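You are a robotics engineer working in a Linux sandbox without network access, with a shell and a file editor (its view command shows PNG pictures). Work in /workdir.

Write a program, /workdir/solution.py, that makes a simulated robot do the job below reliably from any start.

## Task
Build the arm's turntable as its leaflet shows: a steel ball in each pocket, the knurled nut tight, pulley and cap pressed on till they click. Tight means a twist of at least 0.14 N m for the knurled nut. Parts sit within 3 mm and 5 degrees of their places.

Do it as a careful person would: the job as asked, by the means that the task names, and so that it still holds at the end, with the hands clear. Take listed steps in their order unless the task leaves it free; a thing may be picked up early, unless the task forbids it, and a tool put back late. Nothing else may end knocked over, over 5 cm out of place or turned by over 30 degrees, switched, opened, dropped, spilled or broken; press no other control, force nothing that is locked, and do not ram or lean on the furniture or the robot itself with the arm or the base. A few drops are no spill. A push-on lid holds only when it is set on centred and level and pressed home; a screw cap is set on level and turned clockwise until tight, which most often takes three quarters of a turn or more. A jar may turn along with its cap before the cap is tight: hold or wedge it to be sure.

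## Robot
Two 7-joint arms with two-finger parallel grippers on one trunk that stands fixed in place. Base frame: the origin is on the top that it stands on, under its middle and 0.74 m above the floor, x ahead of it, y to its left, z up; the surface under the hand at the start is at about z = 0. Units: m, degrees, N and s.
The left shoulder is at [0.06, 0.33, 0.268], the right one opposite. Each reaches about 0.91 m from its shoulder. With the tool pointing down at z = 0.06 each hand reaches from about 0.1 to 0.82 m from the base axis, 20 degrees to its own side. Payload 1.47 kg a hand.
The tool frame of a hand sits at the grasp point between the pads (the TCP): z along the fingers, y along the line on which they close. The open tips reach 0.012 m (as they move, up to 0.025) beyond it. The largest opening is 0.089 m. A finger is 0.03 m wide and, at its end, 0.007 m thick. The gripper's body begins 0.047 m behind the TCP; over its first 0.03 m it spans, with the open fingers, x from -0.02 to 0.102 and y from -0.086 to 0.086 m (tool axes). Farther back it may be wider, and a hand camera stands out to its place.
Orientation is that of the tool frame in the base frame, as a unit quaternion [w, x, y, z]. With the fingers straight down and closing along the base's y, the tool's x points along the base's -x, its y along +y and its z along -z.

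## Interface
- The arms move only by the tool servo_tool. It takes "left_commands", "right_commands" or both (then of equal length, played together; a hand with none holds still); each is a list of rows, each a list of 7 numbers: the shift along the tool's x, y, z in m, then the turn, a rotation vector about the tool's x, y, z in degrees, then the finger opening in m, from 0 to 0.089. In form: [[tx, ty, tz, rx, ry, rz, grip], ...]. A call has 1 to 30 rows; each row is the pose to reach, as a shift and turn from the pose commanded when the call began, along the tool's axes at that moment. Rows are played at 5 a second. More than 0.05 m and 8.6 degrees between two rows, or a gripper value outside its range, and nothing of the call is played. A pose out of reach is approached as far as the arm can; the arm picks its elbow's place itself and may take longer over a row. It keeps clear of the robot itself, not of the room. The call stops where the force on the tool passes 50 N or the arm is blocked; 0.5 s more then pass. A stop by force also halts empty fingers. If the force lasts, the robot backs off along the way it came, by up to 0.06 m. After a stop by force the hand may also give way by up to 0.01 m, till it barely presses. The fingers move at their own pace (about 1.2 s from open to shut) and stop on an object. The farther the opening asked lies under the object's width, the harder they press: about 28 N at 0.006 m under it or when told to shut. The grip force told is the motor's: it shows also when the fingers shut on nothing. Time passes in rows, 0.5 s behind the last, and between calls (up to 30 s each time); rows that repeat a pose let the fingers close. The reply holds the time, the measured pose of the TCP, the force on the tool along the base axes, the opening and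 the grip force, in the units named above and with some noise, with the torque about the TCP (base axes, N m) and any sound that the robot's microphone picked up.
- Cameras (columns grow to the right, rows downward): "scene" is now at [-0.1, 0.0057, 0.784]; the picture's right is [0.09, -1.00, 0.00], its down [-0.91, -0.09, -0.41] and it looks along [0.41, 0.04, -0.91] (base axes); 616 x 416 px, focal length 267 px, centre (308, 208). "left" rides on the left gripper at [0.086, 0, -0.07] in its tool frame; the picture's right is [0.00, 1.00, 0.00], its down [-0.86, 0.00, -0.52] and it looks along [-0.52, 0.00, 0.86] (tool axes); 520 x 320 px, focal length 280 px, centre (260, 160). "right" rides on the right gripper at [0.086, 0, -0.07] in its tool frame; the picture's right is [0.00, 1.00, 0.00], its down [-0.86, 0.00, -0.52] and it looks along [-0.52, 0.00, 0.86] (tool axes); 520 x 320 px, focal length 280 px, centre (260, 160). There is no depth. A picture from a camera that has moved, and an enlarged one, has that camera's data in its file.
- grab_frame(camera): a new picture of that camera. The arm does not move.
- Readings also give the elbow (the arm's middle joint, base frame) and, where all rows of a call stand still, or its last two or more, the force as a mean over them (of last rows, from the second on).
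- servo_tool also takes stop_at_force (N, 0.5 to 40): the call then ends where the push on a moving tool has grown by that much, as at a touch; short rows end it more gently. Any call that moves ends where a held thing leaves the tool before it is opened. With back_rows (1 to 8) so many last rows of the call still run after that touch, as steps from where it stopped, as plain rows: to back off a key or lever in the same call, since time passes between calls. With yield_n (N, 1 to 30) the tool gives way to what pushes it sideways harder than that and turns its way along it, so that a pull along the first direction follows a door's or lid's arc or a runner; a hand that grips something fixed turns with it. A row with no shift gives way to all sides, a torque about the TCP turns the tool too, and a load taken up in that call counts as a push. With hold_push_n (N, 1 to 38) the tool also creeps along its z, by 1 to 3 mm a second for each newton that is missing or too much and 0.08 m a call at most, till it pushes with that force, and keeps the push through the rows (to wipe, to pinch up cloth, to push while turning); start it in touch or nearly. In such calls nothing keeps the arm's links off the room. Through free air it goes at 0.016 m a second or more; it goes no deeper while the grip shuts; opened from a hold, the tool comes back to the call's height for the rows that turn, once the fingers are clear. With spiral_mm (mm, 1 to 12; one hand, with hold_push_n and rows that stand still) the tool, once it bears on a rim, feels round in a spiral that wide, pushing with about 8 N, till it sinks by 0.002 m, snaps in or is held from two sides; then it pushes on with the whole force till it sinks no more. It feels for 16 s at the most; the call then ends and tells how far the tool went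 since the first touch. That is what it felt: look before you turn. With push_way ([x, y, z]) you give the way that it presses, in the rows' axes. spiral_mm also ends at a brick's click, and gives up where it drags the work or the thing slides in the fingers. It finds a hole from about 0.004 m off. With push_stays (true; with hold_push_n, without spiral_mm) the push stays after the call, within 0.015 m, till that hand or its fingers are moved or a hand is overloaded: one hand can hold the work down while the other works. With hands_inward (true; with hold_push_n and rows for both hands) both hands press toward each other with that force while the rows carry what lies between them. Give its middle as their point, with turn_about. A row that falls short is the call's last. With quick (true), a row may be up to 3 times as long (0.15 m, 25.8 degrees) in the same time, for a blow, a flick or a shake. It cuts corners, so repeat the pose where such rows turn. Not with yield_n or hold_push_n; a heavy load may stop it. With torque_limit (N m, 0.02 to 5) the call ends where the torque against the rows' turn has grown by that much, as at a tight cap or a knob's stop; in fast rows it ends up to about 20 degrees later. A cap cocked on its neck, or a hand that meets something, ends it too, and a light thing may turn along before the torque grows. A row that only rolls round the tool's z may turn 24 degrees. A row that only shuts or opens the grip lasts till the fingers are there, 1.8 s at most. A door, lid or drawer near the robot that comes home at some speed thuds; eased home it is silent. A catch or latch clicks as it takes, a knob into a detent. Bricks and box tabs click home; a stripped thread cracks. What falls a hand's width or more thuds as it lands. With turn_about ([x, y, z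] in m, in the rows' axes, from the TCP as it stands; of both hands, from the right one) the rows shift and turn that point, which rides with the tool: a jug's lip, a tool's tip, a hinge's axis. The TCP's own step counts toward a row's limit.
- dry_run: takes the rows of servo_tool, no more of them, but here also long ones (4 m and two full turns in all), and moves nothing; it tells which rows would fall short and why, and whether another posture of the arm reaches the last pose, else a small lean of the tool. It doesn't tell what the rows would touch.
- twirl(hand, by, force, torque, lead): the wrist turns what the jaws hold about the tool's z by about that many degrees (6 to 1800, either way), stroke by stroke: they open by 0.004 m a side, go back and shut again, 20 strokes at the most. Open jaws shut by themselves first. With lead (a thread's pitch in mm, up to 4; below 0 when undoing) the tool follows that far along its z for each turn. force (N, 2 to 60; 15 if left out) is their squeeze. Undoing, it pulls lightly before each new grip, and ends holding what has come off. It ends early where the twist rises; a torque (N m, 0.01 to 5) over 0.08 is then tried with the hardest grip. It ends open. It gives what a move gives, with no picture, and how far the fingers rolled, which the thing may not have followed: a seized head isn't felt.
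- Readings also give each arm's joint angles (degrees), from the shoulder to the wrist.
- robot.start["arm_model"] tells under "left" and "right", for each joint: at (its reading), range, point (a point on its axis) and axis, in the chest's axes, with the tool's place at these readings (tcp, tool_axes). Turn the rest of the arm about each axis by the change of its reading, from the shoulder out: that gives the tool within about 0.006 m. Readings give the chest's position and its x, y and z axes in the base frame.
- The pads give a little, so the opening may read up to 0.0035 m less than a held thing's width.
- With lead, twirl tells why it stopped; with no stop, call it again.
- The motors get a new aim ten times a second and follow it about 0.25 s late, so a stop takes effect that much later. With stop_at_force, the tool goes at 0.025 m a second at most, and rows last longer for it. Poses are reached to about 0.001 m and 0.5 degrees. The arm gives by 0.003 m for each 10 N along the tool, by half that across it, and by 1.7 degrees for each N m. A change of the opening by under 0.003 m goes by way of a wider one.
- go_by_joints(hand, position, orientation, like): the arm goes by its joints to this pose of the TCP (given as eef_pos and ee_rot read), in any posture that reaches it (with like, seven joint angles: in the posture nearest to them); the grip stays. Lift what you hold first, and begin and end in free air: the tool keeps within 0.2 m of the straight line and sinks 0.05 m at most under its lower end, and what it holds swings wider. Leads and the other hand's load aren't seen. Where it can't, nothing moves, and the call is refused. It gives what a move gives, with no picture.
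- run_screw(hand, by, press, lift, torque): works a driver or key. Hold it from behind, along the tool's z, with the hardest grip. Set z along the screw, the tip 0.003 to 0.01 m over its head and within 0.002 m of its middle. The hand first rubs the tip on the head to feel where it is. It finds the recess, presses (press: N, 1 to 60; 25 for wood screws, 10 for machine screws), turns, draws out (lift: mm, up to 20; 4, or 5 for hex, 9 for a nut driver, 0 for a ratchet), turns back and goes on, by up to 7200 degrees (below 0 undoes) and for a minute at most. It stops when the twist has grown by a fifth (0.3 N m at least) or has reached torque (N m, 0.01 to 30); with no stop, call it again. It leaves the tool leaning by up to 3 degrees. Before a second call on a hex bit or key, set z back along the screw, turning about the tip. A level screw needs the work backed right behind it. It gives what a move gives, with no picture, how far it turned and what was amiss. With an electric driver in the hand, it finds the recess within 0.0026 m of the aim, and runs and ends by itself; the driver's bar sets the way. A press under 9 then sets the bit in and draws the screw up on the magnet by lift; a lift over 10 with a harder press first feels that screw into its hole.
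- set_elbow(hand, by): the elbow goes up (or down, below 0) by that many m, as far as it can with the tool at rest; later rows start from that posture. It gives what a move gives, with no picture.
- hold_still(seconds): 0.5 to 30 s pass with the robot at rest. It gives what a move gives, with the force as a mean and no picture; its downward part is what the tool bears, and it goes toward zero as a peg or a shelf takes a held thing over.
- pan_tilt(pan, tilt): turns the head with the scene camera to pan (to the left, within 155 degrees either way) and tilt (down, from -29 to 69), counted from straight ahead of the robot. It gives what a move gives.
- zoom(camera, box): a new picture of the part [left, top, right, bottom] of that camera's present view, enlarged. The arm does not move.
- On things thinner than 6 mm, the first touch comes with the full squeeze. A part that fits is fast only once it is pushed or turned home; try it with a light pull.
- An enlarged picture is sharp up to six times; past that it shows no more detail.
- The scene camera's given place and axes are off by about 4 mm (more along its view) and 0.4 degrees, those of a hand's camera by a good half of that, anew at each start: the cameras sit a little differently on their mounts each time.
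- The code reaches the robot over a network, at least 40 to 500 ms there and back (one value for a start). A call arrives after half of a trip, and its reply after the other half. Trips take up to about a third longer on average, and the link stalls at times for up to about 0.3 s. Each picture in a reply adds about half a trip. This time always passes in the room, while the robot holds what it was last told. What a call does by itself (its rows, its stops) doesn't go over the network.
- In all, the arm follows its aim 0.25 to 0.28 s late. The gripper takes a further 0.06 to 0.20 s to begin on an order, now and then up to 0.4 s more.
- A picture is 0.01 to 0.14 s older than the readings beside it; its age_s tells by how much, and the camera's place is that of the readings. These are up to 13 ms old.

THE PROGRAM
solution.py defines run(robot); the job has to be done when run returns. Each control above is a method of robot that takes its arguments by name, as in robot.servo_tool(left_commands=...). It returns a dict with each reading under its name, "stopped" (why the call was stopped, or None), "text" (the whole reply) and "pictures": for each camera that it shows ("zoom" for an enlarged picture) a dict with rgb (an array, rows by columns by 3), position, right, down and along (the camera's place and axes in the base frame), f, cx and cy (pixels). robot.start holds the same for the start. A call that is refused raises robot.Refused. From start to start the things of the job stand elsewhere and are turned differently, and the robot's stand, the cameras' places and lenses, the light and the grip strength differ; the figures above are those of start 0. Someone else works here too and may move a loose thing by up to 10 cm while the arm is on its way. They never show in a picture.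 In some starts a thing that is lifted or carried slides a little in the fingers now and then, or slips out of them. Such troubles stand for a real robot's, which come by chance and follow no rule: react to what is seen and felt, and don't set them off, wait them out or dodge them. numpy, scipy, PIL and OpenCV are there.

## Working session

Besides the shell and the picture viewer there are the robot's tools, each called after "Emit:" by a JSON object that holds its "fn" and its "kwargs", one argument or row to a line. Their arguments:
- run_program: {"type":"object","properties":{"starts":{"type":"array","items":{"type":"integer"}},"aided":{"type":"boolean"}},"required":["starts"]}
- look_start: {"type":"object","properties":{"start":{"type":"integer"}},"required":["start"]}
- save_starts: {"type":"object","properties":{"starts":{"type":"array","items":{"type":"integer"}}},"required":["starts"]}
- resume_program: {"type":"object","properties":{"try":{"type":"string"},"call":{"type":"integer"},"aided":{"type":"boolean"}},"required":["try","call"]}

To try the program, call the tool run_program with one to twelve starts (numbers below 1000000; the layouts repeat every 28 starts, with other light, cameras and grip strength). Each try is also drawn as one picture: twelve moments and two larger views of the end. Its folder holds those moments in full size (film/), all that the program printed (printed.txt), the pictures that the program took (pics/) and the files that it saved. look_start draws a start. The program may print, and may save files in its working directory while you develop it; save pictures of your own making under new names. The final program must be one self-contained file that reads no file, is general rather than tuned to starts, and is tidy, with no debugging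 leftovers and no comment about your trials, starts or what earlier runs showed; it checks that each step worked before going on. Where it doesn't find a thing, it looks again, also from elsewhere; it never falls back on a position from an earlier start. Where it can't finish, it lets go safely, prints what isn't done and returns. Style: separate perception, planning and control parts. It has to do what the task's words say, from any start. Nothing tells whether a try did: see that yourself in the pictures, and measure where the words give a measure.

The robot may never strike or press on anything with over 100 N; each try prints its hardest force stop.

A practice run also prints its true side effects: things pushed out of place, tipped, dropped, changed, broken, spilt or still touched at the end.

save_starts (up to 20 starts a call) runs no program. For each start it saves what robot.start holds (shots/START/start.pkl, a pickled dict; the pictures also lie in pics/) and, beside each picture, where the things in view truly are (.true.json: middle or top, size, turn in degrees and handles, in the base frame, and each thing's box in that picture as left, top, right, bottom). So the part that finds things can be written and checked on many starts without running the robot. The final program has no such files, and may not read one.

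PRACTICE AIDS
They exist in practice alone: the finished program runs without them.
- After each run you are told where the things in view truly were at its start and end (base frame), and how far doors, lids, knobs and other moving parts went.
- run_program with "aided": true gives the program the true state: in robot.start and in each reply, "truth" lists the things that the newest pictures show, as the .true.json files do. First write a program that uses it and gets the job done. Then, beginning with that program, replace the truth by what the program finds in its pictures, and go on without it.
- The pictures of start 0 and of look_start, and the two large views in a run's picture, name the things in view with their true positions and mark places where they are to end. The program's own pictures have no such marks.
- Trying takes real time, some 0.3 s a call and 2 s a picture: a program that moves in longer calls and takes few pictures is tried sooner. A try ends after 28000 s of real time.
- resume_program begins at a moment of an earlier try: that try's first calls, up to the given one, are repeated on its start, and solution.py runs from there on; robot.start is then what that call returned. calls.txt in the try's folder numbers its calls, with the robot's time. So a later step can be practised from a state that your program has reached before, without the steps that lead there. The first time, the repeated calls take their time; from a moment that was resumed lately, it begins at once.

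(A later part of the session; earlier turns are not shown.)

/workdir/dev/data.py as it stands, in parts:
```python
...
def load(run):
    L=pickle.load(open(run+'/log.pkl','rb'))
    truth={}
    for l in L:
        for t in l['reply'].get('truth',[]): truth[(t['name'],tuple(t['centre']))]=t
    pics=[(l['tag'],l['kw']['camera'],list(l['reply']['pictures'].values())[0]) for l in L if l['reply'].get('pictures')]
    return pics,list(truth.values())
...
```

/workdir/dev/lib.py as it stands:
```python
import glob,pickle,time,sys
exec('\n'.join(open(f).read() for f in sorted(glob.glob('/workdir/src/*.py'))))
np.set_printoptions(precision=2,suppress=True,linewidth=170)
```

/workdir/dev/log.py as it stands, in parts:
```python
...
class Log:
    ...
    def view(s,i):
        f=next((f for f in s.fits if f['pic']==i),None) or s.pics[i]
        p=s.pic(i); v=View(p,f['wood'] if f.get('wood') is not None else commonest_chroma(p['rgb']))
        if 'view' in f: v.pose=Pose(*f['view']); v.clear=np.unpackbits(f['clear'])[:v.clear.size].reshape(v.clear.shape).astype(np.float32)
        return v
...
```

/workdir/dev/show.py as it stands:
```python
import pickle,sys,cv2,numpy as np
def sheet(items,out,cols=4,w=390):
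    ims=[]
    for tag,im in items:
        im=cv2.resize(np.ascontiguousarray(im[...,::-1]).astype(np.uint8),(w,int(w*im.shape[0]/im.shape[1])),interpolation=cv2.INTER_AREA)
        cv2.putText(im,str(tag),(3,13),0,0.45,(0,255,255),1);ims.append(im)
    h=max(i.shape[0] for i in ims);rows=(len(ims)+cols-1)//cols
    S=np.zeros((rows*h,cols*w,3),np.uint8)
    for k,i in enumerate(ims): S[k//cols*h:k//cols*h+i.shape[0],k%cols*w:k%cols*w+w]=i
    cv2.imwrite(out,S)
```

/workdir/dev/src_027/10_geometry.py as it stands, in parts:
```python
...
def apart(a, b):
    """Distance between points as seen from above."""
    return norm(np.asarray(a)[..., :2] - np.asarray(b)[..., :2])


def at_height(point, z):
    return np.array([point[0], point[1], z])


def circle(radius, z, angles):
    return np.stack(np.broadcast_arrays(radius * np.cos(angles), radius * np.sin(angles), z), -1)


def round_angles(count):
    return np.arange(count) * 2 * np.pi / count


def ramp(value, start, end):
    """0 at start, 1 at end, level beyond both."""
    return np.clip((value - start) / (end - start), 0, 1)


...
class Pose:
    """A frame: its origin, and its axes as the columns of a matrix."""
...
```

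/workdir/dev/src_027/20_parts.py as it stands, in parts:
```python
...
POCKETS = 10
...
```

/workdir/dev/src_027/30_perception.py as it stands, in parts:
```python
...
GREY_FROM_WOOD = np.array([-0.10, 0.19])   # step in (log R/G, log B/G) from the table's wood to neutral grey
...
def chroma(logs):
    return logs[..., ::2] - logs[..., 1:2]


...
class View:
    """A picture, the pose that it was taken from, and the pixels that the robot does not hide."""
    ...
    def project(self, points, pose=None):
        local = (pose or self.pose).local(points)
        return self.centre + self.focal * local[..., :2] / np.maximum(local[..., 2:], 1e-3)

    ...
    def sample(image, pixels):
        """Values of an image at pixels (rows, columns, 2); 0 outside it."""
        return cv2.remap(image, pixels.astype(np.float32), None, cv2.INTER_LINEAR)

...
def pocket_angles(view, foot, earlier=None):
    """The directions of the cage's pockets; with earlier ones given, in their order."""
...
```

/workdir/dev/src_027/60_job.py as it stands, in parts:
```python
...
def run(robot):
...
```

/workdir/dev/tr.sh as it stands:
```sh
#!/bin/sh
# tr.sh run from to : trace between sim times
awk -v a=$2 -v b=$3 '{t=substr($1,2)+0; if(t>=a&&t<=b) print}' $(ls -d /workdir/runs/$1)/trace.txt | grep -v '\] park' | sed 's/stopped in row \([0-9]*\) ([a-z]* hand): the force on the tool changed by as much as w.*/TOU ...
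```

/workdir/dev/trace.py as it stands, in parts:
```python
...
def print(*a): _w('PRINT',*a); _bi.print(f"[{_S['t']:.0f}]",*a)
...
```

Emit:
{"fn": "run_program", "kwargs": {
  "starts": [84,85,87,89,92,94,96,97],
  "aided": true
}}

```text
start 84: the program ran to its end; ended at 1813 s after 910 calls; force stops 0; side effects: none; picture: runs/028_start84/film.png
truly, at the start (base frame, m): turntable base middle [0.225, 0.032, 0.046], turned 8.0 degrees; ball cage middle [0.209, 0.224, 0.009], turned 92.0 degrees; steel ball middle [0.425, -0.056, 0.01], turned -133.0 degrees; steel ball middle [0.413, -0.125, 0.01], turned -86.0 degrees; steel ball middle [0.404, -0.175, 0.01], turned -92.0 degrees; platter middle [0.378, 0.309, 0.014], turned 180.0 degrees; sealed bearing middle [0.439, -0.005, 0.005], turned -61.0 degrees; brass washer middle [0.289, -0.147, 0.01], turned -109.0 degrees; toothed pulley middle [0.344, 0.167, 0.007], turned -101.0 degrees; knurled nut middle [0.411, -0.235, 0.011], turned -46.0 degrees; encoder cap middle [0.397, 0.101, 0.007], turned -117.0 degrees; turntable leaflet middle [0.599, -0.074, 0.133], turned -89.0 degrees; thumb nut middle [0.398, 0.405, 0.007], turned -90.0 degrees; blue fuse middle [0.316, 0.405, 0.019], turned -90.0 degrees; terminal block middle [0.414, 0.47, 0.011], turned -90.0 degrees; red fuse middle [0.258, 0.405, 0.019], turned -90.0 degrees
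truly, at the end (base frame, m): turntable base middle [0.225, 0.032, 0.046], turned 8.0 degrees; ball cage middle [0.225, 0.031, 0.025], turned 55.0 degrees; steel ball middle [0.257, -0.01, 0.025], turned 6.0 degrees; steel ball middle [0.227, -0.021, 0.025], turned 168.0 degrees; steel ball middle [0.225, 0.083, 0.025], turned -110.0 degrees; steel ball middle [0.273, 0.048, 0.025], turned -146.0 degrees; steel ball middle [0.193, 0.073, 0.025], turned -175.0 degrees; platter middle [0.225, 0.031, 0.049], turned 167.0 degrees; sealed bearing middle [0.225, 0.032, 0.062], turned -72.0 degrees; nylon spacer middle [0.225, 0.032, 0.074], turned 120.0 degrees; brass washer middle [0.225, 0.032, 0.082], turned -60.0 degrees; toothed pulley middle [0.225, 0.031, 0.05], turned -146.0 degrees; knurled nut middle [0.225, 0.032, 0.096], turned 176.0 degrees; encoder cap middle [0.225, 0.032, 0.106], turned -123.0 degrees; terminal block middle [0.342, 0.47, 0.011], turned -90.0 degrees; blue fuse middle [0.316, 0.405, 0.019], turned -90.0 degrees
[86] ball cage: the left arm was stopped in row 12 (left hand): the held thing left the tool; the commanded pose is now the measured one
[136] ball cage: the left arm refused: it found no way there; nothing moved
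[200] ball cage: DROP
[301] ball cage: it slid in the fingers
[367] ball cage: it slid in the fingers
[682] steel ball: DROP
[780] steel ball: no empty pocket was found
[828] steel ball: no empty pocket was found
[960] steel ball: the fingers met something on the way down
[1110] bearing: the left arm refused: row 1 steps farther than a row can; nothing moved
[1206] spacer: the fingers did not close on it
[1239] spacer: it was not where it had been seen
[1310] washer: its outline does not show where it should
[1348] washer: its outline does not show where it should
[1460] washer: the fingers did not close on it
[1749] encoder cap: DROP
[1808] The turntable is built.

start 85: the program ran to its end; ended at 1391 s after 702 calls; force stops 0; side effects: none; picture: runs/028_start85/film.png
truly, at the start (base frame, m): turntable base middle [0.336, 0.039, 0.046], turned 167.0 degrees; ball cage middle [0.266, 0.234, 0.009], turned 164.0 degrees; steel ball middle [0.16, -0.091, 0.01], turned -53.0 degrees; steel ball middle [0.093, -0.112, 0.01], turned -37.0 degrees; steel ball middle [0.238, -0.291, 0.01], turned -16.0 degrees; steel ball middle [0.448, -0.222, 0.01], turned -39.0 degrees; steel ball middle [0.171, 0.018, 0.01], turned -14.0 degrees; steel ball middle [0.51, -0.154, 0.01], turned -83.0 degrees; steel ball middle [0.188, -0.28, 0.01], turned 42.0 degrees; steel ball middle [0.222, 0.033, 0.01], turned 60.0 degrees; steel ball middle [0.213, -0.098, 0.01], turned -6.0 degrees; steel ball middle [0.432, -0.128, 0.01], turned 25.0 degrees; platter middle [0.554, 0.224, 0.014], turned 157.0 degrees; sealed bearing middle [0.417, -0.303, 0.005], turned 49.0 degrees; nylon spacer middle [0.251, -0.071, 0.007], turned -3.0 degrees; brass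 washer middle [0.317, -0.219, 0.006], turned -85.0 degrees
truly, at the end (base frame, m): turntable base middle [0.336, 0.039, 0.046], turned 167.0 degrees; ball cage middle [0.336, 0.039, 0.025], turned 150.0 degrees; steel ball middle [0.357, -0.007, 0.025], turned -43.0 degrees; steel ball middle [0.299, 0.004, 0.025], turned -67.0 degrees; steel ball middle [0.325, -0.011, 0.025], turned 93.0 degrees; steel ball middle [0.347, 0.09, 0.025], turned 70.0 degrees; platter middle [0.335, 0.04, 0.049], turned 172.0 degrees; sealed bearing middle [0.335, 0.04, 0.062], turned 78.0 degrees; toothed pulley middle [0.335, 0.04, 0.05], turned -155.0 degrees; knurled nut middle [0.336, 0.039, 0.096], turned 150.0 degrees; encoder cap middle [0.336, 0.039, 0.106], turned -53.0 degrees; terminal block middle [0.32, 0.42, 0.011], turned -90.0 degrees; terminal block middle [0.392, 0.42, 0.011], turned -90.0 degrees; red fuse middle [0.308, 0.355, 0.019], turned -90.0 degrees; yellow fuse middle [0.25, 0.355, 0.019], turned -90.0 degrees; blue fuse middle [0.366, 0.355, 0.019], turned -90.0 degrees
[512] pulley: DROP
[600] bearing: DROP
[739] washer: it did not come up with the hand
[784] washer: the fingers met something on the way down
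[873] washer: DROP
[958] knurled nut: DROP
[1187] encoder cap: DROP
[1386] The turntable is built.

start 87: the program ran to its end; ended at 1298 s after 584 calls; force stops 0; side effects: none; picture: runs/028_start87/film.png
truly, at the start (base frame, m): turntable base middle [0.191, -0.017, 0.046], turned -3.0 degrees; ball cage middle [0.28, 0.211, 0.009], turned 19.0 degrees; steel ball middle [0.374, 0.043, 0.01], turned -69.0 degrees; steel ball middle [0.087, -0.075, 0.01], turned -157.0 degrees; steel ball middle [0.138, -0.241, 0.01], turned -64.0 degrees; steel ball middle [0.255, -0.309, 0.01], turned -52.0 degrees; steel ball middle [0.231, 0.094, 0.01], turned 59.0 degrees; steel ball middle [0.274, -0.135, 0.014], turned 85.0 degrees; steel ball middle [0.33, 0.023, 0.01], turned 12.0 degrees; steel ball middle [0.292, -0.029, 0.01], turned -145.0 degrees; steel ball middle [0.244, -0.391, 0.01], turned -73.0 degrees; steel ball middle [0.201, -0.158, 0.01], turned 48.0 degrees; platter middle [0.458, 0.199, 0.014], turned -86.0 degrees; sealed bearing middle [0.494, -0.035, 0.005], turned 80.0 degrees; nylon spacer middle [0.343, -0.043, 0.007], turned -53.0 degrees; brass washer middle [0.358, -0.184, 0.006], turned -84.0 degrees
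truly, at the end (base frame, m): turntable base middle [0.191, -0.016, 0.046], turned -3.0 degrees; ball cage middle [0.191, -0.016, 0.025], turned 64.0 degrees; steel ball middle [0.144, -0.041, 0.025], turned -175.0 degrees; steel ball middle [0.242, -0.024, 0.025], turned 59.0 degrees; steel ball middle [0.236, 0.008, 0.025], turned -169.0 degrees; steel ball middle [0.182, 0.035, 0.025], turned -3.0 degrees; steel ball middle [0.214, 0.03, 0.025], turned -129.0 degrees; steel ball middle [0.168, -0.063, 0.025], turned 48.0 degrees; platter middle [0.191, -0.016, 0.049], turned -116.0 degrees; sealed bearing middle [0.191, -0.016, 0.062], turned 52.0 degrees; nylon spacer middle [0.19, -0.016, 0.074], turned -37.0 degrees; brass washer middle [0.19, -0.017, 0.082], turned -70.0 degrees; toothed pulley middle [0.191, -0.016, 0.05], turned 74.0 degrees; knurled nut middle [0.191, -0.016, 0.096], turned 63.0 degrees; encoder cap middle [0.191, -0.016, 0.106], turned -111.0 degrees; terminal block middle [0.32, 0.42, 0.011], turned -90.0 degrees
[627] bearing: DROP
[904] knurled nut: DROP
[1222] encoder cap: DROP
[1292] The turntable is built.

start 89: the program ran to its end; ended at 1763 s after 884 calls; force stops 0; side effects: none; picture: runs/028_start89/film.png
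truly, at the start (base frame, m): turntable base middle [0.224, -0.016, 0.046], turned 61.0 degrees; ball cage middle [0.222, 0.17, 0.009], turned 84.0 degrees; steel ball middle [0.145, -0.166, 0.01], turned 113.0 degrees; steel ball middle [0.282, -0.295, 0.01], turned -134.0 degrees; steel ball middle [0.355, -0.168, 0.014], turned -81.0 degrees; steel ball middle [0.478, -0.146, 0.01], turned -32.0 degrees; steel ball middle [0.407, -0.282, 0.01], turned -117.0 degrees; steel ball middle [0.084, -0.13, 0.01], turned -38.0 degrees; steel ball middle [0.451, -0.092, 0.01], turned 141.0 degrees; steel ball middle [0.411, 0.135, 0.01], turned -81.0 degrees; steel ball middle [0.395, -0.385, 0.01], turned -76.0 degrees; steel ball middle [0.495, -0.022, 0.01], turned 65.0 degrees; platter middle [0.567, 0.23, 0.014], turned -77.0 degrees; sealed bearing middle [0.318, -0.352, 0.005], turned -67.0 degrees; nylon spacer middle [0.48, 0.116, 0.007], turned -106.0 degrees; brass washer middle [0.269, -0.179, 0.006], turned -126.0 degrees
truly, at the end (base frame, m): turntable base middle [0.223, -0.016, 0.046], turned 61.0 degrees; ball cage middle [0.223, -0.017, 0.025], turned 37.0 degrees; steel ball middle [0.241, -0.065, 0.025], turned -92.0 degrees; steel ball middle [0.266, 0.014, 0.025], turned -17.0 degrees; steel ball middle [0.267, -0.047, 0.025], turned -87.0 degrees; steel ball middle [0.239, 0.033, 0.025], turned 170.0 degrees; steel ball middle [0.208, -0.066, 0.025], turned 96.0 degrees; platter middle [0.224, -0.017, 0.049], turned 10.0 degrees; sealed bearing middle [0.223, -0.017, 0.062], turned 0.0 degrees; nylon spacer middle [0.224, -0.016, 0.074], turned -151.0 degrees; brass washer middle [0.249, 0.003, 0.055], turned -81.0 degrees; toothed pulley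 middle [0.224, -0.017, 0.05], turned -79.0 degrees; knurled nut middle [0.362, -0.02, 0.011], turned 174.0 degrees; encoder cap middle [0.496, -0.206, 0.007], turned -169.0 degrees; terminal block middle [0.32, 0.42, 0.011], turned -90.0 degrees; terminal block middle [0.392, 0.42, 0.011], turned -90.0 degrees
[562] pulley: DROP
[663] bearing: DROP
[862] washer: the fingers have no room round it
[888] washer: the fingers have no room round it
[914] washer: the fingers have no room round it
[958] washer: the fingers met something on the way down
[1059] washer: DROP
[1390] washer: the fingers met something on the way down
[1432] washer: the fingers met something on the way down
[1473] washer: the fingers met something on the way down
[1514] washer: the fingers met something on the way down
[1554] washer: the fingers met something on the way down
[1596] washer: the fingers met something on the way down
[1635] washer: the fingers met something on the way down
[1677] washer: the fingers met something on the way down
[1717] washer: the fingers met something on the way down
[1754] washer: the fingers met something on the way down
[1754] Not done: washer, knurled nut, encoder cap (the washer could not be fitted).

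start 92: the program ran to its end; ended at 1195 s after 600 calls; force stops 0; side effects: none; picture: runs/028_start92/film.png
truly, at the start (base frame, m): turntable base middle [0.235, -0.037, 0.046], turned -179.0 degrees; ball cage middle [0.232, 0.149, 0.009], turned -174.0 degrees; steel ball middle [0.357, 0.017, 0.01], turned 78.0 degrees; steel ball middle [0.459, -0.029, 0.01], turned -36.0 degrees; steel ball middle [0.376, -0.031, 0.01], turned -86.0 degrees; steel ball middle [0.372, 0.109, 0.01], turned 108.0 degrees; steel ball middle [0.341, -0.174, 0.014], turned -135.0 degrees; steel ball middle [0.383, -0.091, 0.01], turned -178.0 degrees; steel ball middle [0.471, -0.254, 0.01], turned 3.0 degrees; steel ball middle [0.271, -0.347, 0.01], turned -139.0 degrees; steel ball middle [0.48, -0.107, 0.01], turned 150.0 degrees; steel ball middle [0.425, 0.127, 0.01], turned -4.0 degrees; platter middle [0.54, 0.207, 0.014], turned -109.0 degrees; sealed bearing middle [0.161, -0.17, 0.005], turned -35.0 degrees; nylon spacer middle [0.201, -0.301, 0.007], turned -155.0 degrees; brass washer middle [0.272, -0.211, 0.007], turned -87.0 degrees
truly, at the end (base frame, m): turntable base middle [0.235, -0.037, 0.046], turned -179.0 degrees; ball cage middle [0.235, -0.037, 0.025], turned -131.0 degrees; steel ball middle [0.241, 0.015, 0.025], turned 77.0 degrees; steel ball middle [0.23, -0.09, 0.025], turned -101.0 degrees; steel ball middle [0.282, -0.058, 0.025], turned -117.0 degrees; steel ball middle [0.261, -0.081, 0.025], turned 141.0 degrees; steel ball middle [0.184, -0.047, 0.025], turned -121.0 degrees; steel ball middle [0.285, -0.026, 0.025], turned -134.0 degrees; steel ball middle [0.209, 0.009, 0.025], turned 0.0 degrees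; platter middle [0.235, -0.037, 0.049], turned -97.0 degrees; sealed bearing middle [0.235, -0.037, 0.062], turned -13.0 degrees; nylon spacer middle [0.235, -0.037, 0.074], turned -105.0 degrees; brass washer middle [0.236, -0.037, 0.082], turned -59.0 degrees; toothed pulley middle [0.235, -0.037, 0.05], turned 12.0 degrees; knurled nut middle [0.235, -0.037, 0.096], turned 86.0 degrees; encoder cap middle [0.235, -0.037, 0.106], turned 167.0 degrees
[68] ball cage: its outline does not show where it should
[601] spacer: it slid in the fingers
[678] washer: it did not come up with the hand
[793] knurled nut: DROP
[1072] encoder cap: DROP
[1190] The turntable is built.

start 94: the program ran to its end; ended at 1498 s after 770 calls; force stops 0; side effects: none; picture: runs/028_start94/film.png
truly, at the start (base frame, m): turntable base middle [0.314, -0.408, 0.046], turned -90.0 degrees; ball cage middle [0.236, -0.185, 0.009], turned -136.0 degrees; steel ball middle [0.436, -0.641, 0.01], turned -24.0 degrees; steel ball middle [0.097, -0.527, 0.01], turned 137.0 degrees; steel ball middle [0.115, -0.691, 0.01], turned 33.0 degrees; steel ball middle [0.277, -0.742, 0.01], turned -124.0 degrees; steel ball middle [0.501, -0.535, 0.01], turned -171.0 degrees; steel ball middle [0.507, -0.602, 0.01], turned 152.0 degrees; steel ball middle [0.316, -0.563, 0.014], turned -21.0 degrees; steel ball middle [0.337, -0.726, 0.01], turned 167.0 degrees; platter middle [0.449, -0.183, 0.014], turned 133.0 degrees; sealed bearing middle [0.207, -0.363, 0.005], turned -166.0 degrees; brass washer middle [0.349, -0.612, 0.007], turned -89.0 degrees; toothed pulley middle [0.482, -0.365, 0.007], turned -42.0 degrees; knurled nut middle [0.427, -0.572, 0.011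], turned 176.0 degrees; encoder cap middle [0.355, -0.716, 0.007], turned -20.0 degrees
truly, at the end (base frame, m): turntable base middle [0.314, -0.408, 0.046], turned -90.0 degrees; ball cage middle [0.315, -0.408, 0.025], turned 164.0 degrees; steel ball middle [0.348, -0.449, 0.025], turned 14.0 degrees; steel ball middle [0.317, -0.46, 0.025], turned -108.0 degrees; platter middle [0.314, -0.408, 0.049], turned 73.0 degrees; sealed bearing middle [0.314, -0.408, 0.062], turned 151.0 degrees; nylon spacer middle [0.315, -0.408, 0.074], turned -3.0 degrees; toothed pulley middle [0.314, -0.408, 0.05], turned -57.0 degrees; knurled nut middle [0.314, -0.408, 0.096], turned -100.0 degrees; encoder cap middle [0.314, -0.408, 0.106], turned -20.0 degrees; pleated filter middle [0.368, 0.555, 0.012], turned -90.0 degrees; head body middle [0.338, 0.672, 0.047], turned -90.0 degrees; light ring middle [0.458, 0.635, 0.006], turned -90.0 degrees
[237] steel ball: DROP
[612] pulley: DROP
[724] spacer: DROP
[949] knurled nut: DROP
[1028] knurled nut: it lies out of reach
[1056] knurled nut: it lies out of reach
[1084] knurled nut: it lies out of reach
[1107] knurled nut: it lies out of reach
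[1130] knurled nut: it lies out of reach
[1154] knurled nut: it lies out of reach
[1178] knurled nut: it lies out of reach
[1204] knurled nut: it lies out of reach
[1228] knurled nut: it lies out of reach
[1494] The turntable is built.

start 96: the program ran to its end; ended at 1397 s after 625 calls; force stops 0; side effects: none; picture: runs/028_start96/film.png
truly, at the start (base frame, m): turntable base middle [0.32, -0.029, 0.046], turned -95.0 degrees; ball cage middle [0.203, 0.167, 0.009], turned 31.0 degrees; steel ball middle [0.457, -0.23, 0.01], turned 148.0 degrees; steel ball middle [0.335, -0.351, 0.01], turned -102.0 degrees; steel ball middle [0.437, -0.087, 0.01], turned -150.0 degrees; platter middle [0.618, 0.203, 0.014], turned 111.0 degrees; sealed bearing middle [0.489, -0.05, 0.005], turned -136.0 degrees; nylon spacer middle [0.51, -0.335, 0.007], turned -153.0 degrees; brass washer middle [0.359, -0.207, 0.007], turned -113.0 degrees; toothed pulley middle [0.367, 0.13, 0.007], turned 73.0 degrees; knurled nut middle [0.416, -0.328, 0.011], turned -27.0 degrees; encoder cap middle [0.436, 0.026, 0.007], turned 52.0 degrees; turntable leaflet middle [0.642, -0.12, 0.133], turned -90.0 degrees; thumb nut middle [0.448, 0.355, 0.007], turned -90.0 degrees; blue fuse middle [0.366, 0.355, 0.019], turned -90.0 degrees; red fuse middle [0.308, 0.355, 0.019], turned -90.0 degrees
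truly, at the end (base frame, m): turntable base middle [0.32, -0.029, 0.046], turned -95.0 degrees; ball cage middle [0.321, -0.029, 0.025], turned 14.0 degrees; steel ball middle [0.271, -0.041, 0.025], turned -167.0 degrees; steel ball middle [0.353, 0.011, 0.025], turned -58.0 degrees; steel ball middle [0.317, -0.08, 0.025], turned 79.0 degrees; steel ball middle [0.294, 0.015, 0.025], turned -168.0 degrees; platter middle [0.32, -0.029, 0.049], turned 35.0 degrees; sealed bearing middle [0.32, -0.029, 0.062], turned -36.0 degrees; nylon spacer middle [0.321, -0.03, 0.074], turned -111.0 degrees; brass washer middle [0.32, -0.029, 0.082], turned -81.0 degrees; toothed pulley middle [0.32, -0.029, 0.05], turned 43.0 degrees; knurled nut middle [0.32, -0.029, 0.096], turned 170.0 degrees; encoder cap middle [0.32, -0.029, 0.106], turned -2.0 degrees; terminal block middle [0.32, 0.42, 0.011], turned -90.0 degrees; terminal block middle [0.392, 0.42, 0.011], turned -90.0 degrees; red fuse middle [0.308, 0.355, 0.019], turned -90.0 degrees
[772] washer: DROP
[916] knurled nut: its outline does not show where it should
[948] knurled nut: DROP
[1186] encoder cap: DROP
[1390] The turntable is built.

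start 97: the program ran to its end; ended at 1137 s after 539 calls; force stops 0; side effects: none; picture: runs/028_start97/film.png
truly, at the start (base frame, m): turntable base middle [0.313, 0.005, 0.046], turned -91.0 degrees; ball cage middle [0.168, 0.209, 0.009], turned -86.0 degrees; steel ball middle [0.224, 0.109, 0.01], turned 108.0 degrees; steel ball middle [0.169, -0.212, 0.01], turned 180.0 degrees; steel ball middle [0.318, 0.118, 0.01], turned 21.0 degrees; steel ball middle [0.403, -0.285, 0.01], turned -116.0 degrees; steel ball middle [0.223, -0.115, 0.01], turned 174.0 degrees; steel ball middle [0.123, -0.139, 0.01], turned 121.0 degrees; steel ball middle [0.32, -0.098, 0.01], turned 40.0 degrees; steel ball middle [0.456, 0.074, 0.01], turned -9.0 degrees; steel ball middle [0.118, 0.023, 0.01], turned -110.0 degrees; steel ball middle [0.347, -0.301, 0.01], turned -28.0 degrees; platter middle [0.513, 0.226, 0.014], turned -142.0 degrees; sealed bearing middle [0.498, -0.131, 0.005], turned 84.0 degrees; nylon spacer middle [0.437, -0.128, 0.007], turned 31.0 degrees; brass washer middle [0.355, -0.227, 0.007], turned -74.0 degrees
truly, at the end (base frame, m): turntable base middle [0.258, 0.019, 0.046], turned -94.0 degrees; ball cage middle [0.258, 0.019, 0.025], turned -100.0 degrees; steel ball middle [0.236, 0.066, 0.025], turned 91.0 degrees; steel ball middle [0.268, 0.069, 0.025], turned 6.0 degrees; steel ball middle [0.281, -0.028, 0.025], turned 3.0 degrees; steel ball middle [0.303, -0.006, 0.025], turned 64.0 degrees; steel ball middle [0.207, 0.013, 0.025], turned -55.0 degrees; steel ball middle [0.25, -0.033, 0.025], turned -89.0 degrees; platter middle [0.258, 0.019, 0.049], turned -85.0 degrees; sealed bearing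 middle [0.258, 0.019, 0.062], turned 74.0 degrees; nylon spacer middle [0.258, 0.019, 0.074], turned 134.0 degrees; brass washer middle [0.258, 0.018, 0.082], turned -46.0 degrees; toothed pulley middle [0.258, 0.019, 0.05], turned 147.0 degrees; knurled nut middle [0.258, 0.019, 0.096], turned 159.0 degrees; encoder cap middle [0.258, 0.019, 0.106], turned 148.0 degrees; terminal block middle [0.32, 0.42, 0.011], turned -90.0 degrees
[562] bearing: DROP
[688] washer: the fingers have no room round it
[786] knurled nut: DROP
[1026] encoder cap: DROP
[1132] The turntable is built.
```

```bash
cd /workdir; for r in runs/028_*; do echo $r $(tail -1 $r/trace.txt | cut -c1-60); grep -hE "\] DROP" $r/trace.txt | cut -c1-120; done; dev/tr.sh 028_start89 1055 1435 200 | grep -vE 'go_by| pic |detect|dry|servo' | head -60
```

```text
runs/028_start84 [1813s c910] real 3502.998687505722 cpu 449.224952082 MB 245
[200s c109] DROP ball cage 98 [([103.0, 28.0, 19.0], 9)]
[682s c339] DROP steel ball 13 [([78.0, -167.0, 14.0], 97)]
[1749s c868] DROP encoder cap 70 [([92.0, 36.0, 7.0], 0)]
runs/028_start85 [1391s c702] real 2712.7412843704224 cpu 281.702460897 MB 22
[512s c275] DROP pulley 91 []
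[600s c327] DROP bearing 129 [([40.0, -160.0, 7.0], 8)]
[873s c492] DROP washer 105 [([-56.0, -119.0, 2.0], 0)]
[958s c544] DROP knurled nut 109 []
[1187s c598] DROP encoder cap 115 []
runs/028_start87 [1298s c584] real 2517.1652958393097 cpu 246.191313056 MB 25
[627s c305] DROP bearing 15 [([45.0, -4.0, 55.0], 28)]
[904s c446] DROP knurled nut 59 []
[1222s c542] DROP encoder cap 115 []
runs/028_start89 [1763s c884] real 3360.2820270061493 cpu 462.669300976 MB 28
[562s c275] DROP pulley 67 [([98.0, 27.0, 7.0], 0)]
[663s c329] DROP bearing 14 [([12.0, -45.0, 48.0], 0)]
[1059s c539] DROP washer 38 [([25.0, 20.0, 55.0], 64)]
runs/028_start92 [1195s c600] real 2424.235093832016 cpu 236.676403087 MB 270
[793s c455] DROP knurled nut 42 []
[1072s c535] DROP encoder cap 42 []
runs/028_start94 [1498s c770] real 3068.2691004276276 cpu 400.26177648 MB 242
[237s c139] DROP steel ball 77 [([79.0, -53.0, 10.0], 13)]
[612s c338] DROP pulley 73 [([107.0, 35.0, 7.0], 0)]
[724s c410] DROP spacer 105 [([102.0, -61.0, 7.0], 0)]
[949s c548] DROP knurled nut 71 [([49.0, -75.0, 11.0], 0)]
runs/028_start96 [1397s c625] real 2749.2065789699554 cpu 256.939506686 MB 26
[772s c377] DROP washer 18 [([38.0, -23.0, 45.0], 0)]
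[948s c468] DROP knurled nut 90 [([-110.0, -108.0, 11.0], 0)]
[1186s c524] DROP encoder cap 93 [([132.0, 22.0, 7.0], 180)]
runs/028_start97 [1137s c539] real 2266.441122531891 cpu 178.405024667 MB 214
[562s c299] DROP bearing 129 [([141.0, -89.0, 5.0], 0)]
[786s c423] DROP knurled nut 84 []
[1026s c478] DROP encoder cap 48 []
[1059s c539] DROP washer 38 [([25,20,55],64)]
[1059s c539] PRINT washer: DROP
[1059s c539] clear_hands
[1062s c542] look_round 
[1065s c544] look_for_stray washer 
[1065s c544] look_over washer  
[1077s c554]   on spindle None err[-24.8,-20.1,-38] z0.038 tilt64
[1077s c554]   RECOGNISE washer 5 pics to 155 0.09 ([249,2,55],'tilt',67,'score',0.7,'stray') TRUE ([249,3,55],64)
[1077s c554] look_over washer 
[1104s c564]   on spindle None err[-24.8,-20.1,-38] z0.038 tilt64
[1104s c564]   RECOGNISE washer 5 pics to 160 0.04 ([249,2,55],'tilt',66,'score',0.7,'stray') TRUE ([249,3,55],64)
[1104s c564] survey
[1120s c571] look_over washer 
[1138s c581]   RECOGNISE washer 5 pics to 171 0.04 ([252,354,10],'tilt',53,'score',0.62,'stray') TRUE ([249,3,55],64)
[1138s c581] look_round  
[1148s c583] look_round  
[1158s c587] look_round  
[1166s c591] look_over washer 
[1179s c601]   RECOGNISE washer 5 pics to 179 0.04 ([252,356,12],'tilt',64,'score',0.62,'stray') TRUE ([249,3,55],64)
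[1179s c601] look_round  
[1193s c605] look_round  
[1202s c609] look_round  
[1211s c613] look_round  
[1219s c617] look_round  
[1223s c619] look_round  
[1227s c621] look_over washer 
[1239s c631]   RECOGNISE washer 5 pics to 190 0.04 ([253,351,15],'tilt',53,'score',0.6,'stray') TRUE ([249,3,55],64)
[1239s c631] look_for_stray washer 
[1239s c631] look_over washer  
[1262s c641]   on spindle None err[-24.8,-20.1,-38] z0.038 tilt64
[1262s c641]   RECOGNISE washer 5 pics to 195 0.09 ([250,2,55],'tilt',61,'score',0.78,'stray') TRUE ([249,3,55],64)
[1262s c641] look_over washer 
[1288s c651]   on spindle None err[-24.8,-20.1,-38] z0.038 tilt64
[1288s c651]   RECOGNISE washer 5 pics to 200 0.04 ([249,2,55],'tilt',66,'score',0.77,'stray') TRUE ([249,3,55],64)
[1288s c651] survey
[1301s c658] look_over washer 
[1318s c668]   RECOGNISE washer 5 pics to 211 0.04 ([254,351,20],'tilt',73,'score',0.63,'stray') TRUE ([249,3,55],64)
[1318s c668] look_round  
[1330s c670] look_over washer 
[1343s c680]   RECOGNISE washer 5 pics to 217 0.04 ([252,357,15],'tilt',58,'score',0.66,'stray') TRUE ([249,3,55],64)
[1343s c680] look_round  
[1355s c682] look_over washer 
[1368s c692]   RECOGNISE washer 5 pics to 223 0.04 ([316,511,7],'tilt',72,'score',0.91,'stray') TRUE ([249,3,55],64)
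[1368s c692] put_right washer
[1368s c692]   plan_grasp ('left',[315.9,513,6.5],(89,-37,35,[-8,0,19.1],1.46,0.15))
[1368s c692]   plan_grasp ('right',[315.9,513,6.5],None)
[1368s c692] grasp left washer
[1368s c692]   plan_grasp ('left',[315.9,513,6.5],(89,-37,35,[-8,0,19.1],1.46,0.15))
[1384s c694]   plan_grasp ('left',[315.9,513,6.5],(89,-37,35,[-8,0,19.1],0.66,0.15))
[1390s c697] PRINT washer: the fingers met something on the way down
[1390s c697] clear_hands
[1393s c700] look_over washer 
[1406s c712]   RECOGNISE washer 5 pics to 228 0.04 ([316,511,6],'tilt',70,'score',0.9,'stray') TRUE ([249,3,55],64)
[1406s c712] put_right washer
[1406s c712]   plan_grasp ('left',[315.7,512.9,5.5],(90,-35,35,[-8,0,19.2],3.74,0.33))
[1406s c712]   plan_grasp ('right',[315.7,512.9,5.5],None)
[1406s c712] grasp left washer
[1406s c712]   plan_grasp ('left',[315.7,512.9,5.5],(90,-35,35,[-8,0,19.2],3.74,0.33))
[1426s c714]   plan_grasp ('left',[315.7,512.9,5.5],(90,-35,35,[-8,0,19.2],2.93,0.33))
[1432s c717] PRINT washer: the fingers met something on the way down
```

```bash
cd /workdir; dev/tr.sh 028_start84 1095 1112 200 | grep -vE ' pic |detect' | tail -12; echo; dev/tr.sh 028_start84 682 870 160 | grep -E 'PRINT|count_balls|stray|grasp (l|r)|look_|set_down|fit ball cage|fit_ball' | head -50
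```

```text
[1099s c562]   fit bearing at [439,-5.9,0] shift [0.1,-0.2] support 1.26 err[0,-0.9,0] z0 tilt0
[1104s c564]   servo l 20 {'stop_at_force': 3} [438.9,-5.7,27.2] [15,-0] F [-0.3,0.9,0.4] o 41.9 0 
[1106s c565]   servo l 1  [438.9,-5.5,27] [15,-0] F [0.7,0.7,0.4] o 31.4 21.9 
[1106s c566]   fit bearing at [439.1,-6,0.1] shift [-0.3,-0.1] support 1.25 err[0.1,-1,0.1] z0 tilt0
[1106s c566]   inspect_grip ([-0.1,-0.1,22.2],'was',[-0.4,0,22.2])
[1109s c568]   servo l 9 {'stop_at_force': 12} [439.1,-5.5,62.1] [15,-0] F [0,-0.1,-0.8] o 31.4 0.2 
[1109s c568] bring_over_spindle left
[1110s c570]   servo l 8  [439.1,-5.7,62.2] [15,-0] F [0,-0.4,0.8] o 25.2 0.1 stopped in row 1 (left hand): the held thing left the tool; the commanded pose is now the measured one
[1110s c571] REFUSED servo_tool row 1 steps farther than a row can; nothing moved  {'left': [39.8,20.6,1.7,119.8,-0.6,39.4,-123.2],'right': [-23.9,-36.1,-8,128.5,-4.5,87.4,5]}
[1110s c571] PRINT bearing: the left arm refused: row 1 steps farther than a row can; nothing moved
[1110s c571] clear_hands
[1112s c572]   servo l 1  [439.1,-5.7,62.1] [15,-0] F [-0.2,-0.3,0.5] o 32.3 0.1 

[682s c339] PRINT steel ball: DROP
[685s c342] look_round 
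[687s c344] look_for_stray steel ball 
[691s c346]   fit ball cage at [225.7,30.5,16] shift [0.3,-0.4] support 1.63 err[0.7,-0.5,0] z0.016 tilt0
[691s c346]   count_balls (-17.1,'.o.o.o.ooo')
[695s c349]   fit ball cage at [225.4,30.9,16] shift [-0.2,0.2] support 1.46 err[0.4,-0.1,0] z0.016 tilt0
[695s c349]   count_balls (-16.9,'.o.o.o.ooo')
[701s c352]   fit ball cage at [225.3,31.1,16] shift [-0.1,0.3] support 1.61 err[0.3,0.1,0] z0.016 tilt0
[701s c352]   count_balls (-17,'.o.o.o.ooo')
[701s c353]   stray [([224,31,68],0.76),([236,31,39],0.51)] err[0.1,-0.6,2.4] z0.013 tilt13
[701s c353] grasp right steel ball
[734s c363] fit_ball right
[741s c366]   fit ball cage at [225.4,29.9,16] shift [0,-1] support 1.34 err[0.4,-1.1,0] z0.016 tilt0
[741s c366]   count_balls (-17.2,'.o.o.o????')
[748s c370] grasp right steel ball
[768s c381] fit_ball right
[773s c384]   fit ball cage at [225.1,30.9,16] shift [-0.3,0.5] support 0.71 err[0.1,-0.1,0] z0.016 tilt0
[773s c384]   count_balls (-0.4,'o..????...')
[777s c387]   fit ball cage at [224.8,30.7,16] shift [-0.5,0] support 1.05 err[-0.2,-0.3,0] z0.016 tilt0
[777s c387]   count_balls (-16.5,'.ooo????oo')
[780s c390]   fit ball cage at [224.9,31.2,16] shift [-0.1,0.5] support 1.15 err[-0.1,0.2,0] z0.016 tilt0
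[780s c390]   count_balls (-16.9,'??oo...ooo')
[780s c390] PRINT steel ball: no empty pocket was found
[783s c392] set_down right
[796s c398] grasp right steel ball
[816s c411] fit_ball right
[820s c414]   fit ball cage at [225.3,30.6,16] shift [0.3,-0.3] support 1.5 err[0.3,-0.4,0] z0.016 tilt0
[820s c414]   count_balls (-16.9,'???o.o.oo?')
[825s c417]   fit ball cage at [224.7,31.1,16] shift [-0.4,0.4] support 0.69 err[-0.3,0.1,0] z0.016 tilt0
[825s c417]   count_balls (-0.2,'...????...')
[828s c420]   fit ball cage at [224.8,30.7,16] shift [-0.1,-0.2] support 0.93 err[-0.2,-0.3,0] z0.016 tilt0
[828s c420]   count_balls (-17.7,'.oo????ooo')
[828s c420] PRINT steel ball: no empty pocket was found
[831s c422] set_down right
[844s c428] grasp right steel ball
[863s c441] fit_ball right
[867s c444]   fit ball cage at [225.4,31.4,16] shift [0.5,0.6] support 0.88 err[0.4,0.4,0] z0.016 tilt0
[867s c444]   count_balls (-16.8,'.o?o...ooo')
```

```bash
cd /workdir; python3 dev/log.py 5 028_start89: 156 157 158 159 160 219 220 221 222 223
```

```text
(no output)
```

View /workdir/m.png

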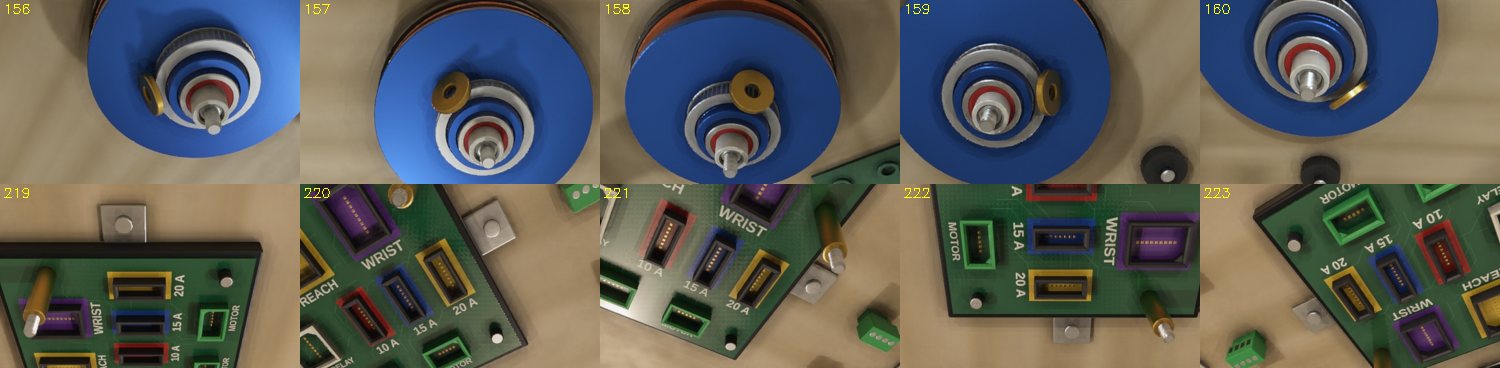

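```bash
cd /workdir; grep -E "^\[(741|773|777|780|820|825|828|867)s.* pic " runs/028_start84/trace.txt | cut -c1-100; python3 dev/log.py 4 028_start84: $(grep -E "^\[(741|773|777|780|820|825|828|867)s.* pic " runs/028_start84/trace.txt | awk '{print $4}'); cat dev/log.py
```

```text
[741s c366]   pic 91 {'camera': 'right', 'box': [80, 107, 427, 320]}
[773s c384]   pic 94 {'camera': 'right', 'box': [81, 76, 433, 292]}
[777s c387]   pic 95 {'camera': 'right', 'box': [29, 82, 393, 306]}
[780s c390]   pic 96 {'camera': 'right', 'box': [0, 0, 441, 271]}
[820s c414]   pic 100 {'camera': 'right', 'box': [48, 0, 520, 291]}
[825s c417]   pic 101 {'camera': 'right', 'box': [82, 77, 433, 294]}
[828s c420]   pic 102 {'camera': 'right', 'box': [123, 87, 483, 309]}
[867s c444]   pic 106 {'camera': 'right', 'box': [121, 25, 520, 271]}
import sys; sys.path.insert(0,'dev')
from lib import *
from show import sheet
PARTS={P.name:P for P in (BASE,)+ORDER}
_N={'base':'turntable base','bearing':'sealed bearing','spacer':'nylon spacer','washer':'brass washer','pulley':'toothed pulley'}
class Log:
    def __init__(s,run):
        s.run=sorted(glob.glob(f'/workdir/runs/{run}*'),key=len)[0]; d=pickle.load(open(s.run+'/log.pkl','rb')); s.pics,s.fits=d['pics'],d['fits']
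    def pic(s,i):
        p=dict(s.pics[i]['pic']); p['rgb']=cv2.imdecode(np.frombuffer(p['rgb'],np.uint8),1); return p
    def view(s,i):
        f=next((f for f in s.fits if f['pic']==i),None) or s.pics[i]
        p=s.pic(i); v=View(p,f['wood'] if f.get('wood') is not None else commonest_chroma(p['rgb']))
        if 'view' in f: v.pose=Pose(*f['view']); v.clear=np.unpackbits(f['clear'])[:v.clear.size].reshape(v.clear.shape).astype(np.float32)
        return v
    def truth(s,i,part,near):
        T=[t for t in s.pics[i]['truth'] if t['name']==_N.get(part.name,part.name)]
        if not T: return None
        t=min(T,key=lambda t:apart(t['centre'],near)); return at_height(t['centre'],t['foot_top_z'][0])
    def draw(s,i,k=2):
        v=s.view(i); im=(v.rgb*(0.75+0.25*v.clear[...,None])).astype(np.uint8); im=cv2.resize(im,None,fx=k,fy=k,interpolation=cv2.INTER_CUBIC)
        for f in s.fits:
            if f['pic']==i:
                for p in (Outline(v,PARTS[f['part']],Pose(*f['pose']),0.002).pixels[::2]+0.5)*k-0.5: cv2.circle(im,(int(p[0]*16),int(p[1]*16)),28,(0,255,0),-1,cv2.LINE_AA,4)
        return im
if __name__=='__main__':
    items=[]
    cols=int(sys.argv[1])
    for a in sys.argv[2:]:
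        if ':' in a: L=Log(a[:-1]); continue
        items.append((a,L.draw(int(a))))
    sheet(items,'m.png',cols=cols,w=min(780,1500//cols))
```

View /workdir/m.png

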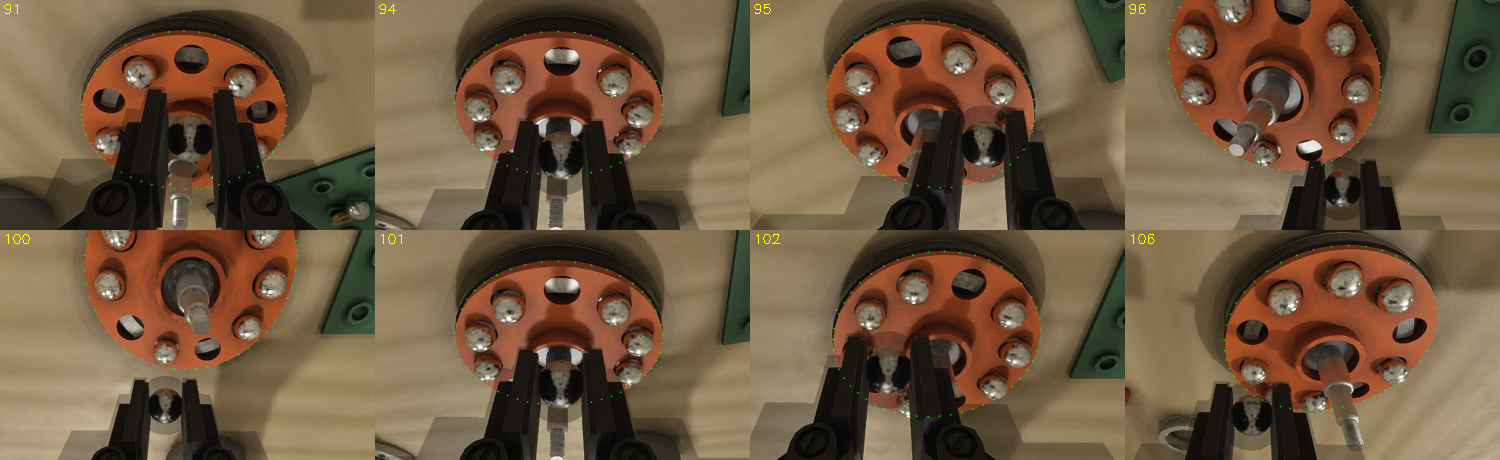

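```bash
cd /workdir; cat dev/lib.py | head -30; cat > dev/pk_data.py <<'EOF'
from log import *
out=[]
for r in sorted(glob.glob('/workdir/runs/02[4578]_*/log.pkl')):
    L=Log(r.split('/')[-2]); seen=set()
    for f in L.fits:
        if f['part']=='ball cage' and abs(f['pose'][0][2]-0.016)<1e-6 and f['support']>0.45 and f['pic'] not in seen:
            i=f['pic']; seen.add(i); T=L.pics[i]['truth']; c=[t for t in T if t['name']=='ball cage']
            if not c or c[0]['tilt']>2: continue
            balls=[t['centre'] for t in T if t['name']=='steel ball' and abs(apart(t['centre'],c[0]['centre'])-0.052)<0.003 and abs(t['centre'][2]-0.025)<0.002]
            out.append(dict(run=L.run[-11:],i=i,pic=L.pics[i]['pic'],f=f,cage=c[0],balls=balls,n=len(T)))
print(len(out),out[5]['cage'],max(o['n'] for o in out)); pickle.dump(out,open('/tmp/pk.pkl','wb'))
EOF
python3 dev/pk_data.py
```

```text
import glob,pickle,time,sys
exec('\n'.join(open(f).read() for f in sorted(glob.glob('/workdir/src/*.py'))))
np.set_printoptions(precision=2,suppress=True,linewidth=170)
467 {'name': 'ball cage', 'centre': [0.336, 0.039, 0.025], 'size': [0.132, 0.139, 0.017], 'yaw': 119.0, 'tilt': 0, 'foot_top_z': [0.016, 0.033]} 16
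```

```bash
cd /workdir; cat > dev/t_pk.py <<'EOF'
from log import *
D=pickle.load(open('/tmp/pk.pkl','rb'))
def mk(o):
    p=dict(o['pic']); p['rgb']=cv2.imdecode(np.frombuffer(p['rgb'],np.uint8),1); f=o['f']
    v=View(p,f['wood']); v.pose=Pose(*f['view']); v.clear=np.unpackbits(f['clear'])[:v.clear.size].reshape(v.clear.shape).astype(np.float32)
    t=chroma(v.logs)-(f['wood']+GREY_FROM_WOOD); v.warm=(t[...,0]-t[...,1]).astype(np.float32); return v
def new_angles(view,foot):
    angles = round_angles(180)
    pixels = view.project(foot + circle(np.linspace(0.045, 0.059, 8)[:, None], 0.0215, angles))
    clear, warm = view.sample(view.clear, pixels), view.sample(view.warm, pixels)
    gap = ramp(warm / np.percentile(warm[clear>0.5],70), 0.6, 0.3)
    wave = np.sum(clear * (gap - np.average(gap, weights=clear + 1e-9)) * np.exp(1j * POCKETS * angles))
    return np.angle(wave)/POCKETS, abs(wave)/clear.sum()
if __name__=='__main__':
    R=[]
    for o in D:
        v=mk(o); foot=at_height(o['f']['pose'][0],0); y=o['cage']['yaw']
        a=np.degrees(pocket_angles(v,foot)[0]); b,s=new_angles(v,foot)
        R.append(((a-y+18)%36-18,(np.degrees(b)-y+18)%36-18,s))
    R=np.array(R); print(np.percentile(R,[0,1,5,50,95,99,100],axis=0))
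    for o,r in zip(D,R):
        if max(abs(r[:2]-np.median(R[:,:2],0)))>2.2: print(o['run'],o['i'],r)
EOF
python3 dev/t_pk.py
```

```text
[[-14.62  -3.75   0.09]
 [ -3.    -3.07   0.11]
 [ -1.69  -2.23   0.14]
 [ -0.07  -0.09   0.23]
 [  1.48   1.71   0.28]
 [  6.92   2.78   0.29]
 [ 16.41   3.7    0.3 ]]
/024_start1 70 [15.3   3.53  0.12]
024_start11 106 [-1.69 -3.05  0.18]
/024_start2 63 [6.54 3.   0.11]
/024_start2 89 [1.54 2.23 0.22]
/024_start4 46 [-2.71 -3.11  0.13]
/024_start5 63 [3.93 0.77 0.16]
/024_start7 56 [-2.92 -1.4   0.11]
/024_start7 86 [-11.74   0.03   0.15]
/024_start9 46 [-1.83 -2.3   0.18]
/024_start9 71 [-2.21 -3.75  0.14]
/025_start0 38 [-1.94 -2.51  0.2 ]
/025_start0 53 [6.41 2.75 0.12]
025_start12 75 [-2.22 -3.31  0.22]
025_start12 80 [-1.69 -2.6   0.15]
025_start13 59 [-4.23 -2.34  0.11]
/025_start3 54 [-1.93 -2.55  0.16]
/025_start3 70 [-2.41 -3.5   0.12]
025_start32 83 [-14.62  -2.67   0.14]
025_start39 89 [1.52 2.17 0.15]
027_start57 62 [8.28 1.74 0.13]
027_start58 57 [-2.08 -2.73  0.15]
027_start60 61 [6.08 3.7  0.15]
027_start62 60 [-1.78 -2.48  0.2 ]
027_start62 69 [-1.48 -2.4   0.17]
027_start63 37 [2.02 2.21 0.23]
027_start63 49 [1.51 2.22 0.2 ]
027_start63 61 [-2.23 -2.52  0.18]
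027_start63 67 [2.46 3.26 0.19]
027_start67 85 [-1.44 -2.51  0.17]
027_start67 90 [-1.75 -2.49  0.19]
027_start67 96 [-10.5   -1.03   0.14]
028_start84 94 [16.18  0.03  0.09]
028_start84 101 [16.41 -0.06  0.11]
028_start84 126 [-1.81 -2.57  0.18]
028_start85 43 [-1.94 -2.67  0.18]
028_start85 61 [7.67 1.36 0.17]
028_start87 68 [-3.15 -3.35  0.14]
028_start89 56 [-1.28 -2.48  0.14]
028_start89 61 [2.22 2.67 0.17]
028_start92 58 [1.66 2.48 0.15]
028_start92 63 [5.55 1.67 0.13]
028_start94 91 [-1.77 -3.03  0.16]
028_start96 53 [2.99 0.58 0.17]
028_start97 53 [3.18 2.85 0.23]
```

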